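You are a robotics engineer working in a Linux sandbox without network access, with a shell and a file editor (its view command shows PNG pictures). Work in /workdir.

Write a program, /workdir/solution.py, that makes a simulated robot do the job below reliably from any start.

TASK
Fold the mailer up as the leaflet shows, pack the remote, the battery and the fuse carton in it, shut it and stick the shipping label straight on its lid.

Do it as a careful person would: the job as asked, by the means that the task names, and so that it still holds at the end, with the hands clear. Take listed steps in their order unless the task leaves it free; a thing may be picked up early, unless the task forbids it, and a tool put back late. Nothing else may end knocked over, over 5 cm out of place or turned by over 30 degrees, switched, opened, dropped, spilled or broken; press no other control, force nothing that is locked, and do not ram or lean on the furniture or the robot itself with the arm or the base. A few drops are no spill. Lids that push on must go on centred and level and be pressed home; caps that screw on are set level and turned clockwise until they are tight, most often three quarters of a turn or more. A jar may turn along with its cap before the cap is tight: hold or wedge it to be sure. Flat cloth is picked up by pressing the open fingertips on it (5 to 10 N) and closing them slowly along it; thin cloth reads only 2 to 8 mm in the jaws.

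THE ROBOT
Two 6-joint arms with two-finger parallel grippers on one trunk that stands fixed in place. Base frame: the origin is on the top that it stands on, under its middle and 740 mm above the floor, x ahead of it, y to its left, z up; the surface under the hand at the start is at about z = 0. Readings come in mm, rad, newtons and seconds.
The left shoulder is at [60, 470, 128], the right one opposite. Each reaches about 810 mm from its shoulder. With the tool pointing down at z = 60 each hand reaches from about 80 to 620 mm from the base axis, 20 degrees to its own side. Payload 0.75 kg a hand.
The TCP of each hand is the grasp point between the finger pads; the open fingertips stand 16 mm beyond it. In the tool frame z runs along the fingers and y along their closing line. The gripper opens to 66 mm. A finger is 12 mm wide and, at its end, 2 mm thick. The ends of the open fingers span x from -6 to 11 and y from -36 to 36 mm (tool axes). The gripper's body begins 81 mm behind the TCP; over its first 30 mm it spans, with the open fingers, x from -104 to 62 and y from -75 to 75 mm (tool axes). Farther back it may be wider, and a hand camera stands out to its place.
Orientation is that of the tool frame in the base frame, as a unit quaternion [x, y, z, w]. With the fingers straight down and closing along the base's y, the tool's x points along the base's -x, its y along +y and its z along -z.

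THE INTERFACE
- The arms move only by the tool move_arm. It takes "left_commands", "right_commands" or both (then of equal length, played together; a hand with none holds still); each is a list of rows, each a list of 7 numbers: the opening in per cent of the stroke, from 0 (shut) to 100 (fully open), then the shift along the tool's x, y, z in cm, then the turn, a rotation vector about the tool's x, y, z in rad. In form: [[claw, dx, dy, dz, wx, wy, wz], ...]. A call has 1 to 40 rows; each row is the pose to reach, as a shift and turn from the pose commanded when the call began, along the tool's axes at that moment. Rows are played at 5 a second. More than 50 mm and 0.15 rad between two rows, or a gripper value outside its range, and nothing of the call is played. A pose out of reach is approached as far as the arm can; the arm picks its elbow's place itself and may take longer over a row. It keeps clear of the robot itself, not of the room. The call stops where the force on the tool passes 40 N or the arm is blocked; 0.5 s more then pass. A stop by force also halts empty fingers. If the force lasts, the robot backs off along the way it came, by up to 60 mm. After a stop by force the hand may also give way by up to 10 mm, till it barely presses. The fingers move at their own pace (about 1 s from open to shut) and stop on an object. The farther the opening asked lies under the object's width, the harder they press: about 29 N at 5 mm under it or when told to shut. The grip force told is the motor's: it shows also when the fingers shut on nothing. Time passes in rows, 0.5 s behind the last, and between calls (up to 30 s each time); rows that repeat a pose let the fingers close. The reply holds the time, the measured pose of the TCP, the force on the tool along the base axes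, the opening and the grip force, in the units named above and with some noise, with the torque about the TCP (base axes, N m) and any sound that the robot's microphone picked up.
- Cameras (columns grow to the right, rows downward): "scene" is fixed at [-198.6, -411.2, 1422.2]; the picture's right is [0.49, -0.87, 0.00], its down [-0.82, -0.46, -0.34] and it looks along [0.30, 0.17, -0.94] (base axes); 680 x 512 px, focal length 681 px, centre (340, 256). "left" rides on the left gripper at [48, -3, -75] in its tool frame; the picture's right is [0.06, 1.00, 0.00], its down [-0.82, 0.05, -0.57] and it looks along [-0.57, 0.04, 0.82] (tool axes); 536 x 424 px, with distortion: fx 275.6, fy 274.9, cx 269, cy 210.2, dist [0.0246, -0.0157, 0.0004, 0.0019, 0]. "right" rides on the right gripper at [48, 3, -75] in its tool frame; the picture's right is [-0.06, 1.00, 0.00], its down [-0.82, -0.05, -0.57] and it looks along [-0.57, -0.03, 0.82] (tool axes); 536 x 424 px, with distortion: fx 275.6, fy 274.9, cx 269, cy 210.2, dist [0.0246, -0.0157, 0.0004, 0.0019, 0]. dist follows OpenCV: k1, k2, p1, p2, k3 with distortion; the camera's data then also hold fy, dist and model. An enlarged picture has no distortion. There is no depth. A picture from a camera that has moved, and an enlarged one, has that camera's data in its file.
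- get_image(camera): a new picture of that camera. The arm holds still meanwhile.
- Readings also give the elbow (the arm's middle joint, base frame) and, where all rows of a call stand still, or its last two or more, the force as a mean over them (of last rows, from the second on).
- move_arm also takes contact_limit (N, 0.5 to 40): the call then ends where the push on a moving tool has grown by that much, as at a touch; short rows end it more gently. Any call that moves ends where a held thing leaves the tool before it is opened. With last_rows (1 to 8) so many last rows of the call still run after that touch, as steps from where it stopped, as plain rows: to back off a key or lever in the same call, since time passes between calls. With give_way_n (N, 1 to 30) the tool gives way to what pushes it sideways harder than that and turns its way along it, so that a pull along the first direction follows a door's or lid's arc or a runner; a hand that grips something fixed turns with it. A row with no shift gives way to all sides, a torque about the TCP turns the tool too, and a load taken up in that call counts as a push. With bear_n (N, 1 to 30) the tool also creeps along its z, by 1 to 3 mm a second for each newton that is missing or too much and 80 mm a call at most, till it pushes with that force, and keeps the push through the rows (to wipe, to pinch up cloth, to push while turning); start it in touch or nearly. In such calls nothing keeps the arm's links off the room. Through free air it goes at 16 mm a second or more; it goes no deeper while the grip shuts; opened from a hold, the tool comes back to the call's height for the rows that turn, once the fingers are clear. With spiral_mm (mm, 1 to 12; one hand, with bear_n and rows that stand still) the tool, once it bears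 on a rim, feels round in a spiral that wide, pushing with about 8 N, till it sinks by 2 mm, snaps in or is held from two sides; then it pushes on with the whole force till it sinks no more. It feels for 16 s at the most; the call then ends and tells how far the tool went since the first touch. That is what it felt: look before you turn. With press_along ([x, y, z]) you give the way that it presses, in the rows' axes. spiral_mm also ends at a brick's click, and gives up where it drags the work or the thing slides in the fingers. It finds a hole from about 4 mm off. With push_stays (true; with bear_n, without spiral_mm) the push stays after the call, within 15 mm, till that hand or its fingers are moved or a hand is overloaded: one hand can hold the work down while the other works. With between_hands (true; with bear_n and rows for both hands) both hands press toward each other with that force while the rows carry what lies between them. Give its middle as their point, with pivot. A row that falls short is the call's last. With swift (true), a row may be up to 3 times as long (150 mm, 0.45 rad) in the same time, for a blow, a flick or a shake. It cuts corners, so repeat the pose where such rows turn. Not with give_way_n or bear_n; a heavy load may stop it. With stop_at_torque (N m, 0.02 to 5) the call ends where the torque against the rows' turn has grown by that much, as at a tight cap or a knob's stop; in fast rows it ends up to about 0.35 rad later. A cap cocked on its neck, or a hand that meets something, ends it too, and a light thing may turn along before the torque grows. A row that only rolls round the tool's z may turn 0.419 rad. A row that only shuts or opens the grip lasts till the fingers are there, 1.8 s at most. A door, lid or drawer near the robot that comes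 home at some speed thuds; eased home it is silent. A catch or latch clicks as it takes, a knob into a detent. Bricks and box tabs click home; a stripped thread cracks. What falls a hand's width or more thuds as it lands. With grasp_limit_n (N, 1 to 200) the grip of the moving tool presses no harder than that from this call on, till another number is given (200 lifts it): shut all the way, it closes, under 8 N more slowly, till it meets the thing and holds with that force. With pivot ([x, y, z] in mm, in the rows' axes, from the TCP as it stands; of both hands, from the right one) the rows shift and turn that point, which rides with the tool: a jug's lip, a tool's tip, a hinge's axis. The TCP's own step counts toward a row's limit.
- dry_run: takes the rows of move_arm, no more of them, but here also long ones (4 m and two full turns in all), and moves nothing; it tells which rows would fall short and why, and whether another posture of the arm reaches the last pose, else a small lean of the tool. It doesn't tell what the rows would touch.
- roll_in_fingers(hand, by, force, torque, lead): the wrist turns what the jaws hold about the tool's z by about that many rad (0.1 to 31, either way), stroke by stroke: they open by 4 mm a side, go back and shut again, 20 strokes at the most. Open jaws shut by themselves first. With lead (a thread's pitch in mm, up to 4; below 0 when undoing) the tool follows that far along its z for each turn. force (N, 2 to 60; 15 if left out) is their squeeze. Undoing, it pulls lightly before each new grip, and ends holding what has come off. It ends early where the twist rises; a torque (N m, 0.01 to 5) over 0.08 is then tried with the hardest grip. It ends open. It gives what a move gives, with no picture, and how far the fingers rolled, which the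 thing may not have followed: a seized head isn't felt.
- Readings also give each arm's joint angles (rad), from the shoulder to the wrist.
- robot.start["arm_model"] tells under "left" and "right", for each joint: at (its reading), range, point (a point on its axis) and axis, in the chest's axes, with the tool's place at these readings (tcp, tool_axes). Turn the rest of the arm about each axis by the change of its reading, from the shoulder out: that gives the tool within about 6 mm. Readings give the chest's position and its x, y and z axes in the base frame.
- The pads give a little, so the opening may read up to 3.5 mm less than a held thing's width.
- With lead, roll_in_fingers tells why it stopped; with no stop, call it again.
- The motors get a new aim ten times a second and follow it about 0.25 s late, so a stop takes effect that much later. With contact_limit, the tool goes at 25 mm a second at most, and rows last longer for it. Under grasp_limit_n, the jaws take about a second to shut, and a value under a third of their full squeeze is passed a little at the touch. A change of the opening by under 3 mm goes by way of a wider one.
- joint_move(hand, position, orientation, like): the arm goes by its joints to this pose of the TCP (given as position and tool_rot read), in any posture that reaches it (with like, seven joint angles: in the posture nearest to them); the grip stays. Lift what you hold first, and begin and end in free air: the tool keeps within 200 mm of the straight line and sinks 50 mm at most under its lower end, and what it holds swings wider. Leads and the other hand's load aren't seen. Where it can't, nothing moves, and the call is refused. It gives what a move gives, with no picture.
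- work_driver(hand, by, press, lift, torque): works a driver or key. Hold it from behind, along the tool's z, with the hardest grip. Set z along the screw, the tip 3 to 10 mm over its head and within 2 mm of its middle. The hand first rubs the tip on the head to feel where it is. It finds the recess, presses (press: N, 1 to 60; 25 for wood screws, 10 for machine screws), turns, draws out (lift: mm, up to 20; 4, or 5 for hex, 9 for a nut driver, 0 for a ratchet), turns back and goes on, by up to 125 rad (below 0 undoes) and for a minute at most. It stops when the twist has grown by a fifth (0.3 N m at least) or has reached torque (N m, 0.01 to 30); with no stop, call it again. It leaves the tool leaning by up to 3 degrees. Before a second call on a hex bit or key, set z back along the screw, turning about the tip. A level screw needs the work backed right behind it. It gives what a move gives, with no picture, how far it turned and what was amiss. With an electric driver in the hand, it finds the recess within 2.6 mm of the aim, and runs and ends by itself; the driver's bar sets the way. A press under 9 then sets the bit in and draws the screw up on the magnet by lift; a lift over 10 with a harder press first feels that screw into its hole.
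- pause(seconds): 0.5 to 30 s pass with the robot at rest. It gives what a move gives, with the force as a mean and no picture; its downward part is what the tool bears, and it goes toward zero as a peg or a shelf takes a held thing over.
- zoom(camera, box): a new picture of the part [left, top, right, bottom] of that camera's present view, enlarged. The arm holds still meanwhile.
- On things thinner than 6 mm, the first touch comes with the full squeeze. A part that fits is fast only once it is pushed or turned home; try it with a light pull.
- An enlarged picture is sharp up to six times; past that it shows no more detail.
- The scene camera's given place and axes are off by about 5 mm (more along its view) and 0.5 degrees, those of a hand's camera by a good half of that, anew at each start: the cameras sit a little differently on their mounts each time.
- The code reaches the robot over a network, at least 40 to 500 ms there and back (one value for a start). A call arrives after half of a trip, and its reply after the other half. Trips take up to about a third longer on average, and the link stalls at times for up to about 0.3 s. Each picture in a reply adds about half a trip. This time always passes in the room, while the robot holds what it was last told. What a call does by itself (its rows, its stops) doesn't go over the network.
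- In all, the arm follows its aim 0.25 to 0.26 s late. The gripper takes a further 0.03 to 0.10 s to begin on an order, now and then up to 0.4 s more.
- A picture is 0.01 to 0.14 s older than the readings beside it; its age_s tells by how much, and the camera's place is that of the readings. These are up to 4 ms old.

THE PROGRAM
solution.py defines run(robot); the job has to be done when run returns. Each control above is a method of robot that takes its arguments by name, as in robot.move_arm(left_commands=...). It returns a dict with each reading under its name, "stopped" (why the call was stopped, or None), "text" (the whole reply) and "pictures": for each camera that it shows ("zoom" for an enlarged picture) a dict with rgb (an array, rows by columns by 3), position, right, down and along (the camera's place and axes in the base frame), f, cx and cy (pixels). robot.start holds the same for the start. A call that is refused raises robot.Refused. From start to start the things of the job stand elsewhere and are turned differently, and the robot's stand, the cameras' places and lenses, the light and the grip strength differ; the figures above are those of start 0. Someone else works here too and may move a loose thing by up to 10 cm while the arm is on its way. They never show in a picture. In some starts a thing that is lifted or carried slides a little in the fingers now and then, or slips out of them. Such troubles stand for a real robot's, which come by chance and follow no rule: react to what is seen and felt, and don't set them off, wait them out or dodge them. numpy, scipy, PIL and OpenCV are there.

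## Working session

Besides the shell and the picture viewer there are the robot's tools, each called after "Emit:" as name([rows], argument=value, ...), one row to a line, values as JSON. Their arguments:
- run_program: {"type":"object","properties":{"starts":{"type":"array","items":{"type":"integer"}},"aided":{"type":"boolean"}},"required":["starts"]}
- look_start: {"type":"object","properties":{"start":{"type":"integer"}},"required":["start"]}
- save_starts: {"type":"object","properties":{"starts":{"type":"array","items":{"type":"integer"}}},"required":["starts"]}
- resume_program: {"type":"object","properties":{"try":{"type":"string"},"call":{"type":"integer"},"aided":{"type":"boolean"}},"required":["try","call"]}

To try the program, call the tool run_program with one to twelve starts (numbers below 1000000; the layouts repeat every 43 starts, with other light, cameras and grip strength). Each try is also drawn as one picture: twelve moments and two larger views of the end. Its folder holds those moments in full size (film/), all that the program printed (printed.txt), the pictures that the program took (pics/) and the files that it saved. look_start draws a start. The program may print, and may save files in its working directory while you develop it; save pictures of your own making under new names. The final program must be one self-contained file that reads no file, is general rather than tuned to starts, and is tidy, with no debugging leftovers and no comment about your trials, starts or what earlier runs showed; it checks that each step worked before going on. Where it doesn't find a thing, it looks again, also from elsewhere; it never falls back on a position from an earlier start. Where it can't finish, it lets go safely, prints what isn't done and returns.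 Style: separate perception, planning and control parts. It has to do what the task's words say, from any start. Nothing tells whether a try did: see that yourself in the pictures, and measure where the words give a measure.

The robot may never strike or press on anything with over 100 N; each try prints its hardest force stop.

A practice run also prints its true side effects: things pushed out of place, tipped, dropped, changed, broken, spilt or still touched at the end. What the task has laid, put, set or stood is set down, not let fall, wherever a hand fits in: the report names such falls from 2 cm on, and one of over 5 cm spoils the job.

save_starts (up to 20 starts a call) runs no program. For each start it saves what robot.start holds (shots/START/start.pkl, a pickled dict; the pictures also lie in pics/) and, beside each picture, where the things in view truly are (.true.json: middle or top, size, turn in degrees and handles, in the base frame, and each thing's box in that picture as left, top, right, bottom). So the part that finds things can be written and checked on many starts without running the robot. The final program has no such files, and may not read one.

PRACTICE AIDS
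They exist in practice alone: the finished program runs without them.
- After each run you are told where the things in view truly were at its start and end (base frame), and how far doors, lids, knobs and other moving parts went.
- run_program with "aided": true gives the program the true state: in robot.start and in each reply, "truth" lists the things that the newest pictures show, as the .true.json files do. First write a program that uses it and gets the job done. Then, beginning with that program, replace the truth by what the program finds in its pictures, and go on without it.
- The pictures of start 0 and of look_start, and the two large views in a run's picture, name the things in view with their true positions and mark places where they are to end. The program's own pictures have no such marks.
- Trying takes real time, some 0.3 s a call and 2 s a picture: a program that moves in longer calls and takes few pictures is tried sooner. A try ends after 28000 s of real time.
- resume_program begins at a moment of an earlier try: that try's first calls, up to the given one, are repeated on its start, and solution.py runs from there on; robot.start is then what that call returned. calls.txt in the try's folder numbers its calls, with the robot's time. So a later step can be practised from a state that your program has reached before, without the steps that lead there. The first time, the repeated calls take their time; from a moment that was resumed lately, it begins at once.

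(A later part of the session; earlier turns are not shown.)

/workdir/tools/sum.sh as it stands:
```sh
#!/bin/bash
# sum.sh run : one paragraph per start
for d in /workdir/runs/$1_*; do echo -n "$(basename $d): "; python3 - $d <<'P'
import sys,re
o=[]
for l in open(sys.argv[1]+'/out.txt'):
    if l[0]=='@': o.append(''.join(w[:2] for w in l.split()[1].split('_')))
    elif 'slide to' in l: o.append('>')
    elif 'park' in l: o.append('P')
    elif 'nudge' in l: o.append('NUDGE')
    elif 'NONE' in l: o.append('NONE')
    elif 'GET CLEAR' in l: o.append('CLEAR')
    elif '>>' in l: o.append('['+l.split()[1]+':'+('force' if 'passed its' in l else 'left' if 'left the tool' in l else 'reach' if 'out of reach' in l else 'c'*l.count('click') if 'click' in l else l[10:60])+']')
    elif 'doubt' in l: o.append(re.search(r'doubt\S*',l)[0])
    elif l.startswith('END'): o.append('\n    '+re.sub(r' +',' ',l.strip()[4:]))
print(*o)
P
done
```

```bash
cd /workdir; cp -r src /tmp/src055; tools/sum.sh 055 | cut -c1-420; grep -c click runs/055*/out.txt | tr '\n' ' '
```

```text
055_start389: seup > P P [61:force] rafr raba foea foea brsi rosi [187:cc] brsi rosi [220:cc] fowi fowi > leli pa > crli tuin prli st prla in 
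    944s real 2159s F87 B85 L98 T82 oR90 rR94 iR86 beR90 feR90 wR89 oL90 rL84 iL95 beL90 feL90 wL92 | rem[-52 4 11] 177 t0 bat[58 3 11] -1 t0 fus[ 5 2 11] 179 t0 shi[15 9 72] -1 t2
055_start393: seup > P rafr raba foea foea brsi rosi [152:cc] brsi rosi [185:cc] fowi fowi > leli pa > crli tuin prli st prla in 
    929s real 2016s F87 B85 L97 T82 oR90 rR95 iR85 beR90 feR90 wR90 oL90 rL95 iL85 beL90 feL90 wL95 | rem[-51 7 11] -180 t0 bat[58 4 11] -177 t0 fus[ 5 -2 11] -180 t0 shi[14 9 72] -1 t2
055_start396: seup > P rafr raba > P foea foea > brsi rosi [183:cc] brsi > rosi [225:cc] fowi fowi leli pa > crli tuin prli st prla in 
    885s real 1994s F87 B85 L97 T82 oR90 rR92 iR87 beR90 feR90 wR89 oL90 rL92 iL87 beL90 feL90 wL95 | rem[-51 7 11] 178 t0 bat[57 4 11] -180 t0 fus[ 6 3 11] 179 t0 shi[15 11 72] -1 t2
055_start398: seup > P rafr raba foea foea > brsi rosi [161:cc] brsi rosi [194:cc] fowi fowi > leli pa > crli tuin prli st prla in 
    887s real 1993s F88 B85 L97 T82 oR90 rR95 iR85 beR90 feR90 wR89 oL90 rL86 iL94 beL90 feL90 wL92 | rem[-54 6 11] 179 t0 bat[53 2 11] 180 t0 fus[ 2 2 11] -0 t0 shi[14 11 72] 180 t2
055_start400: seup > P P rafr [75:force] rafr raba foea foea > brsi rosi [187:cc] brsi > rosi [228:cc] fowi fowi > leli pa > NUDGE crli tuin prli st prla in 
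    916s real 2060s F89 B85 L97 T82 oR90 rR94 iR85 beR90 feR90 wR89 oL90 rL94 iL86 beL90 feL90 wL93 | rem[-52 7 11] -0 t0 bat[57 3 11] -179 t0 fus[ 4 2 11] 1 t0 shi[13 12 72] -0 t2
055_start402: seup > P rafr raba foea foea brsi rosi [151:cc] brsi rosi [184:cc] fowi fowi > leli pa > [253:left] crli tuin prli st prla in 
    886s real 1945s F86 B84 L98 T81 oR90 rR89 iR90 beR90 feR90 wR89 oL90 rL90 iL89 beL90 feL90 wL94 | rem[-55 7 11] -1 t0 bat[51 3 11] 179 t0 fus[ 0 2 11] -180 t0 shi[18 12 72] 179 t2
055_start407: seup > P P rafr raba foea foea brsi rosi [165:cc] brsi rosi [198:cc] fowi fowi leli pa > crli tuin prli st prla in 
    972s real 2086s F87 B85 L97 T82 oR90 rR95 iR85 beR90 feR90 wR89 oL90 rL94 iL85 beL90 feL90 wL94 | rem[-53 4 11] -179 t0 bat[60 1 11] 1 t0 fus[ 5 0 11] -180 t0 shi[17 5 72] -1 t2
055_start408: seup > P P rafr raba foea foea > brsi rosi [176:cc] brsi rosi [209:cc] fowi fowi > leli pa > crli tuin prli st prla in 
    893s real 1955s F87 B85 L98 T81 oR90 rR92 iR88 beR90 feR90 wR89 oL90 rL92 iL87 beL90 feL90 wL96 | rem[-51 7 11] 180 t0 bat[59 1 11] 1 t0 fus[ 7 3 11] 179 t0 shi[15 12 72] -0 t2
055_start411: seup > P P P rafr raba foea foea brsi rosi [179:cc] brsi > rosi [221:cc] fowi > fowi leli pa > crli tuin prli st prli prla in 
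    932s real 2096s F88 B85 L97 T82 oR90 rR95 iR85 beR90 feR90 wR89 oL90 rL95 iL85 beL90 feL90 wL94 | rem[-54 6 11] -1 t0 bat[54 -0 11] -179 t0 fus[ 2 0 11] 1 t0 shi[13 9 72] 180 t2
055_start412: seup > P rafr raba foea foea > brsi rosi [160:cc] brsi > rosi [202:cc] fowi fowi leli pa > crli tuin prli st prla in 
    865s real 1963s F89 B85 L97 T82 oR90 rR95 iR85 beR90 feR90 wR89 oL90 rL94 iL85 beL90 feL90 wL92 | rem[-52 7 11] 179 t0 bat[53 2 11] -177 t0 fus[ 4 -0 11] -1 t0 shi[15 10 72] -1 t2
055_start426: seup > P rafr [69:force] rafr > raba foea foea > P doubt0.03 brsi rosi > [212:cc] doubt0.03 brsi doubt0.03 rosi [245:cc] fowi doubt0.04 doubt0.04 fowi > leli pa > doubt0.03 doubt0.03 doubt0.03 doubt0.03 crli tuin prli st prla in 
    966s real 2197s F87 B85 L97 T82 oR90 rR95 iR85 beR90 feR90 wR90 oL90 rL81 iL98 beL90 feL90 wL94 | rem[-53 7 11] -180 t0 bat[59 3 11] 3 t0 fus[ 5 2 11] 0 t0 shi[17 10 72] 0 t2
055_start427: seup > P P rafr raba foea foea > P brsi rosi > [216:cc] brsi > doubt0.09 doubt0.09 rosi [262:cc] doubt0.09 doubt0.09 doubt0.09 fowi doubt0.14 doubt0.14 doubt0.14 fowi > leli pa > crli tuin prli st prla in 
    1141s real 2645s F89 B85 L97 T82 oR90 rR94 iR85 beR90 feR90 wR89 oL90 rL86 iL94 beL90 feL90 wL96 | rem[-52 7 11] -180 t0 bat[58 -1 11] 1 t0 fus[ 8 -1 11] -1 t0 shi[14 6 72] -180 t2
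runs/055_start389/out.txt:2 runs/055_start393/out.txt:2 runs/055_start396/out.txt:2 runs/055_start398/out.txt:2 runs/055_start400/out.txt:2 runs/055_start402/out.txt:2 runs/055_start407/out.txt:2 runs/055_start408/out.txt:2 runs/055_start411/out.txt:2 runs/055_start412/out.txt:2 runs/055_start426/out.txt:2 runs/055_start427/out.txt:2 
```

View /workdir/runs/055_start426/film.png

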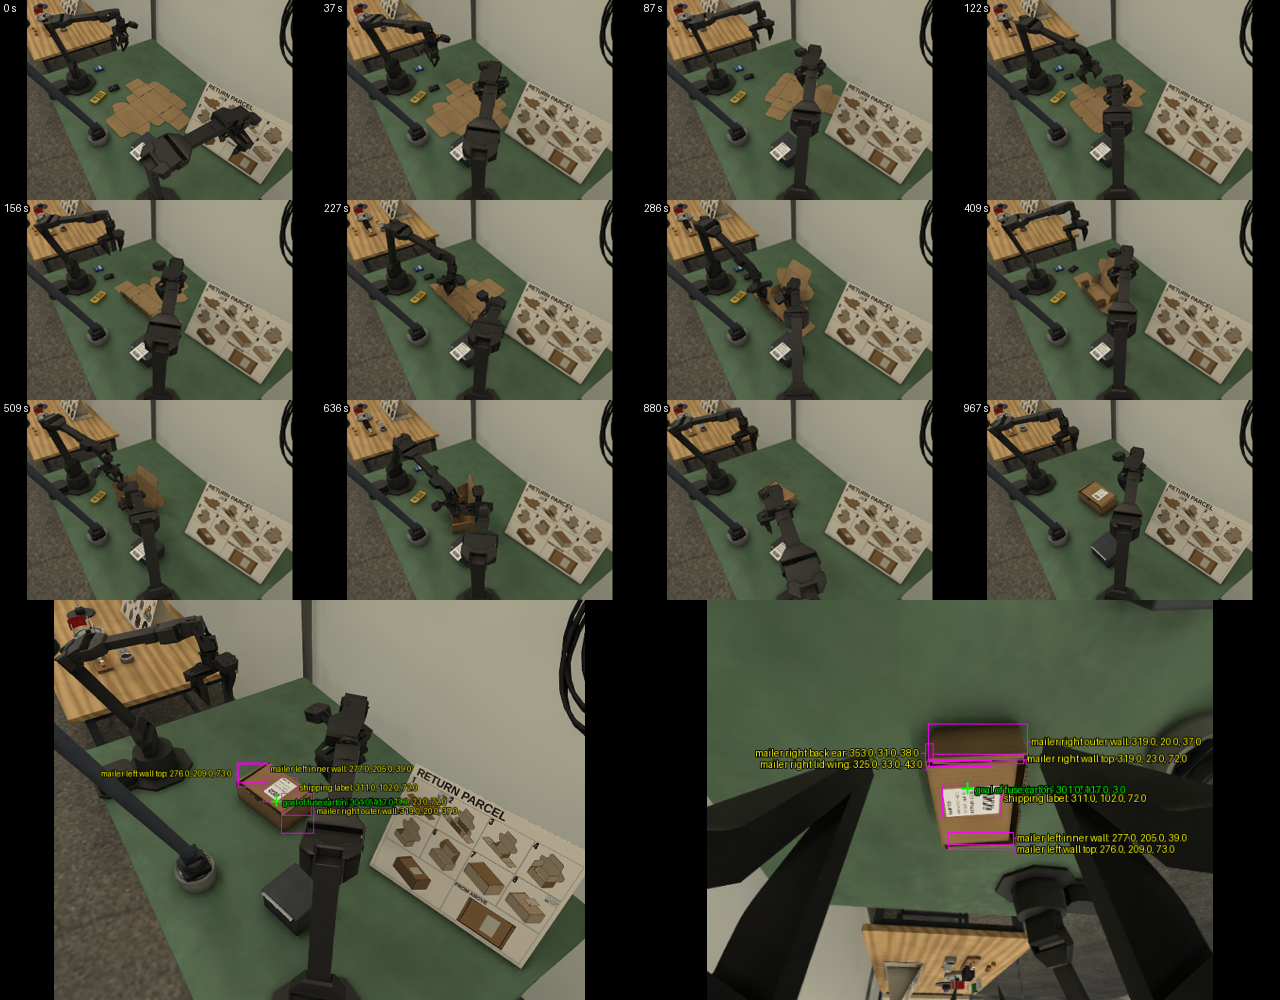

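```bash
cd /workdir && ls runs | tail -15 && cat mk.sh
```

```text
054_start373
054_start381
054_start383
055_start389
055_start393
055_start396
055_start398
055_start400
055_start402
055_start407
055_start408
055_start411
055_start412
055_start426
055_start427
#!/bin/bash
cd /workdir; cat src/*.py "$@" > solution.py; python3 -m py_compile solution.py; date
```

```bash
cd /workdir && cat src/25_mailer.py
```

```text
# ---- The mailer as it folds: its die line, hinged at the creases, is matched to the pictures
CREASES = list(PANELS)[1:]
FOLD_RANGE = {'front': (-4, 110), 'back': (-4, 110), 'lid': (-30, 110)}
SLIDES = np.eye(3, 3 + len(CREASES)) * vec(1, 1, 0.4)[:, None]
SURE = 0.04


class Sheet:
    """The die line's corners and edges, for a state: the pose (x, y, degrees) followed by the creases' angles."""
    MIDDLE = 350

    def __init__(self):
        outlines = [np.array([(u, v, CARD / 2) for u, v in panel[3]]) for panel in PANELS.values()]
        rims = [along_edges(outline, 7, 4) for outline in outlines]
        self.corners, self.splits = np.concatenate(outlines), np.cumsum([len(outline) for outline in outlines])[:-1]
        self.points, self.directions = (np.concatenate(part) for part in zip(*rims))
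        self.corner_panel = np.repeat(np.arange(len(PANELS)), [len(outline) for outline in outlines])
        self.panel = np.repeat(np.arange(len(PANELS)), [len(points) for points, _ in rims])
        self.outward = np.cross(self.directions, UP)
        self.chart = np.full((2 * self.MIDDLE + 1,) * 2, -1, 'i2')
        for i, outline in enumerate(outlines):
            cv2.fillPoly(self.chart, [(outline[:, :2] + self.MIDDLE).round().astype('i4')], i)
        self.parents = np.array([-2] + [list(PANELS).index(PANELS[name][0]) for name in CREASES])
        beside = self.panel_at(self.points + 1.4 * self.outward)
        self.hinge = np.where(self.parents[self.panel] == beside, self.panel, beside * (beside > 0) * (self.parents[beside] == self.panel))

    def panel_at(self, flat):
        cells = np.clip(flat[..., :2] + self.MIDDLE + 0.5, 0, 2 * self.MIDDLE).astype(int)
        return self.chart[cells[..., 1], cells[..., 0]]

    def frames(self, state):
        frames = [on_table(state[0], state[1], state[2] * DEG)]
        for name, parent, angle in zip(CREASES, self.parents[1:], state[3:]):
            frames.append(frames[parent] @ crease(name, angle))
        return np.array([f.R for f in frames]), np.array([f.p for f in frames])

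    @staticmethod
    def placed(frames, flat, panel):
        return np.einsum('nij,nj->ni', frames[0][panel], flat) + frames[1][panel]

    def edges(self, view, state, frames):
        """The edge points that a view should show, as they lie flat, and their numbers."""
        R, p = frames
        eyes = np.einsum('ki,kij->kj', view.frame.p - p, R)
        to_eye = eyes[self.panel] - self.points
        flat = self.points - np.outer(np.sign(to_eye[:, 2] * (to_eye * self.outward).sum(1)), UP * CARD / 2)
        some = np.flatnonzero((self.hinge == 0) | (np.abs(state[2 + self.hinge]) > 25))
        points = self.placed(frames, flat[some], self.panel[some])
        rays = (points - view.frame.p) @ R
        share = (CARD / 2 - eyes[:, 2:]) / (rays[..., 2] + 1e-9)
        crossed = self.panel_at(eyes[:, None] + rays * share[..., None]) == np.arange(len(R))[:, None]
        some = some[~(crossed & (share > 0) & (share < 0.98)).any(0)]
        return flat[some], some


SHEET = Sheet()


class Evidence:
    """What one view says for or against a state of the mailer."""
    WAYS = 8

    def __init__(self, view):
        self.view = view
        self.votes = (np.where(view.card, 1, -1) * view.free).astype('f4')
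        table = cv2.findNonZero(cv2.erode(view.table.astype('u1'), np.ones((15, 15))))
        self.over_table = table is not None and cv2.fillConvexPoly(0 * view.free, cv2.convexHull(table), 1) > 0
        layers = np.log(view.rgb[..., 0] + 15), 2.5 * view.hue
        gx, gy = (np.array([cv2.Sobel(layer, -1, *order, scale=1 / 8) for layer in layers]) for order in ((1, 0), (0, 1)))
        self.edginess = []
        for angle in np.arange(self.WAYS) * np.pi / self.WAYS:
            across, along = (np.abs(gy * np.cos(a) - gx * np.sin(a)) for a in (angle, angle + np.pi / 2))
            strength = np.clip((across - along).max(0) / 0.03 - 0.3, 0, 1).astype('f4')
            self.edginess.append(np.pad((cv2.GaussianBlur(cv2.dilate(strength, np.ones((3, 3))), (0, 0), 1) - 0.45) * view.free, 1))
        self.edginess = np.array(self.edginess)

    def covered(self, frames):
        covered = np.zeros(self.votes.shape, 'u1')
        at = np.clip(self.view.project(SHEET.placed(frames, SHEET.corners, SHEET.corner_panel)), -3000, 3000)
        for polygon in np.split((at * 16).astype('i4'), SHEET.splits):
            cv2.fillPoly(covered, [polygon], 1, shift=4)
        return covered

    def overlap(self, frames):
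        covered = self.covered(frames)
        return cv2.mean(self.votes, covered)[0] * cv2.countNonZero(covered)

    def mismatch(self, frames):
        covered = self.covered(frames)
        pieces = cv2.connectedComponents((self.votes > 0).astype('u1'))[1]
        attached = np.isin(pieces, pieces[covered * self.votes > 0])
        wrong = np.where(covered, self.view.table & (self.votes < 0), self.over_table & attached)
        return (cv2.erode(wrong.astype('u1'), np.ones((3, 3))).sum() + 50) / ((covered * self.votes > 0).sum() + 50)

    def edge_match(self, state, frames):
        flat, some = SHEET.edges(self.view, state, frames)
        at, ahead = (self.view.project(SHEET.placed(frames, flat + step * SHEET.directions[some], SHEET.panel[some])) for step in (0, 7))
        run = (ahead - at) @ (1, 1j)
        ways = np.round(np.angle(run) / np.pi * self.WAYS).astype(int) % self.WAYS
        x, y = np.clip(at + 1.5, 0, vec(*self.edginess.shape[:0:-1]) - 1).astype(int).T
        _, cell, crowd = np.unique((x // 6 * 200 + y // 6) * self.WAYS + ways, return_inverse=True, return_counts=True)
        return (self.edginess[ways, y, x] * np.minimum(np.abs(run), 7 / crowd[cell])).sum()

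    def snapped(self, state, frames, reach):
        """Edge points as they lie flat, their panels, where an edge shows near each, its normal and its weight."""
        flat, some = SHEET.edges(self.view, state, frames)
        panel, turned = SHEET.panel[some], (frames[0], 0 * frames[1])
        at, normal = edge_normals(self.view, SHEET.placed(frames, flat, panel),
                                  *(SHEET.placed(turned, v[some], panel) for v in (SHEET.directions, SHEET.outward)))
        offsets = np.arange(-reach - 1.5, reach + 1.6, 0.5)
        levels = np.array([self.view.sample(layer, at[:, None] + offsets[None, :, None] * normal[:, None])
                           for layer in (self.view.rgb[..., 0], 2 * self.view.redness)])
        steps = np.nan_to_num(np.abs(levels[..., 4:] - levels[..., :-4]).sum(0) / (levels[0].mean(1)[:, None] + 15))
        strength, offset = peaks(steps * (1 - 0.3 * (offsets[2:-2] / reach) ** 2), offsets[2:-2])
        found = (strength > 0.08) & (np.abs(offset) < reach)
        weight = np.minimum(strength / 0.3, 1) * np.where(SHEET.hinge[some], 0.5, 1)
        return [part[found] for part in (flat, panel, at + offset[:, None] * normal, normal, weight)]


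def state_of(mailer):
    return vec(*mailer.frame.p[:2], mailer.frame.yaw / DEG, *(mailer.angles[name] for name in CREASES))


class MailerFit:
    """Finds the state that the views show, leaning to what was expected or to what was before."""

    def __init__(self, views, expected, before):
        self.evidence, self.expected, self.before = [Evidence(view) for view in views], state_of(expected), state_of(before)
        fast = [name for hand in HANDS if ('latched', hand) in expected.done for name in as_seen_by(hand, LATCHED)]
        self.loose = [name for name in CREASES if name not in fast]
        self.free = np.array([True] * 3 + [name in self.loose for name in CREASES])
        self.before = np.where(self.free, self.before, self.expected)

    def score(self, state, edges=True):
        frames = SHEET.frames(state)
        surprise = np.minimum(np.abs(state - self.expected), np.abs(state - self.before) + 10)[3:]
        return sum(e.overlap(frames) / 8 + (edges and e.edge_match(state, frames)) for e in self.evidence) - 8 * np.log1p(surprise / 8).sum()

    def climb(self, state, moves, sizes, edges=True):
        best = self.score(state, edges)
        for size in sizes:
            for move in (size * s * move for move in moves for s in (1, -1)):
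                while (score := self.score(state + move, edges)) > best:
                    best, state = score, state + move
        return state

    def scan(self, state, names, grid):
        tried = np.tile(state, (len(grid) + 1, 1))
        tried[1:, [3 + CREASES.index(name) for name in names]] = np.reshape(grid, (len(grid), -1))
        moves = [self.move({name: 1}) for name in names]
        found = self.climb(max(tried[1:], key=self.score), moves, (4, 2))
        return max(found, self.climb(state, moves, [2]), key=self.score)

    @staticmethod
    def move(angles):
        return vec(0, 0, 0, *(angles.get(name, 0) for name in CREASES))

    def refine(self, state, reaches):
        moves = np.eye(len(state))[self.free]
        for reach in reaches:
            pairs = [(e.view, *e.snapped(state, SHEET.frames(state), reach)) for e in self.evidence]

            def misfit(change):
                frames = SHEET.frames(state + change @ moves)
                return np.concatenate([((view.project(SHEET.placed(frames, flat, panel)) - seen) * normal).sum(1) * weight
                                       for view, flat, panel, seen, normal, weight in pairs] + [change * 0.25])

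            state = state + least_squares(misfit, np.zeros(len(moves)), x_scale=100, loss='cauchy', f_scale=reach / 4, max_nfev=4).x @ moves
        return state

    def sweep(self, state):
        """Tries each crease through its whole range."""
        for name in self.loose:
            if name == 'lid' and state[3 + CREASES.index(name)] > 20:
                state = self.scan(state, ('lid', 'tuck'), list(product(range(0, 101, 10), range(0, 121, 20))))
            if name[0] == 'outer':
                grid = [(outer, 0.4 * curl, 0.6 * curl) for outer, curl in product(range(0, 91, 10), range(0, 181, 30))]
                state = self.scan(state, [(part, name[1]) for part in ('outer', 'rim', 'inner')], grid)
            elif name[0] != 'rim':
                state = self.scan(state, [name], np.arange(*FOLD_RANGE.get(name, (-32, 130)), 8))
        return state

    def doubt(self, state):
        """The share of the mailer's picture that the state gets wrong."""
        return max(e.mismatch(SHEET.frames(state)) for e in self.evidence)

    def sway(self, state):
        """The move of the floor that leaves the tops of the standing walls where they are."""
        return rot_z(state[2] * DEG)[:2, 1] @ SLIDES[:2] + self.move({'front': -0.8, 'back': 0.8, 'lid': -0.8})

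    def settle(self, state):
        for _ in range(5):
            start = self.climb(state, SLIDES, (16, 8, 8, 4, 4, 2), False)
            state = self.refine(self.climb(self.sweep(start), [self.sway(start), *SLIDES], (16, 8, 4, 2, 1)), (6, 4, 3))
            if np.abs(state - start)[:3].max() < 4 and np.abs(state - start).max() < 10:
                break
        return state

    def solve(self):
        found = []
        for start in [self.expected] + [self.before + shift @ SLIDES[:2] for shift in ((0, 0), (0, 45), (0, -45))]:
            found.append(self.settle(start))
            if self.doubt(found[-1]) < SURE:
                break
        return max(found, key=self.score)


def fit_mailer(views, expected, before):
    """The mailer as the views show it, and the share of its picture that this leaves unexplained."""
    fit = MailerFit(views, expected, before)
    x, y, yaw, *angles = state = fit.solve()
    return expected.changed(on_table(x, y, yaw * DEG), zip(CREASES, angles)), fit.doubt(state)
```

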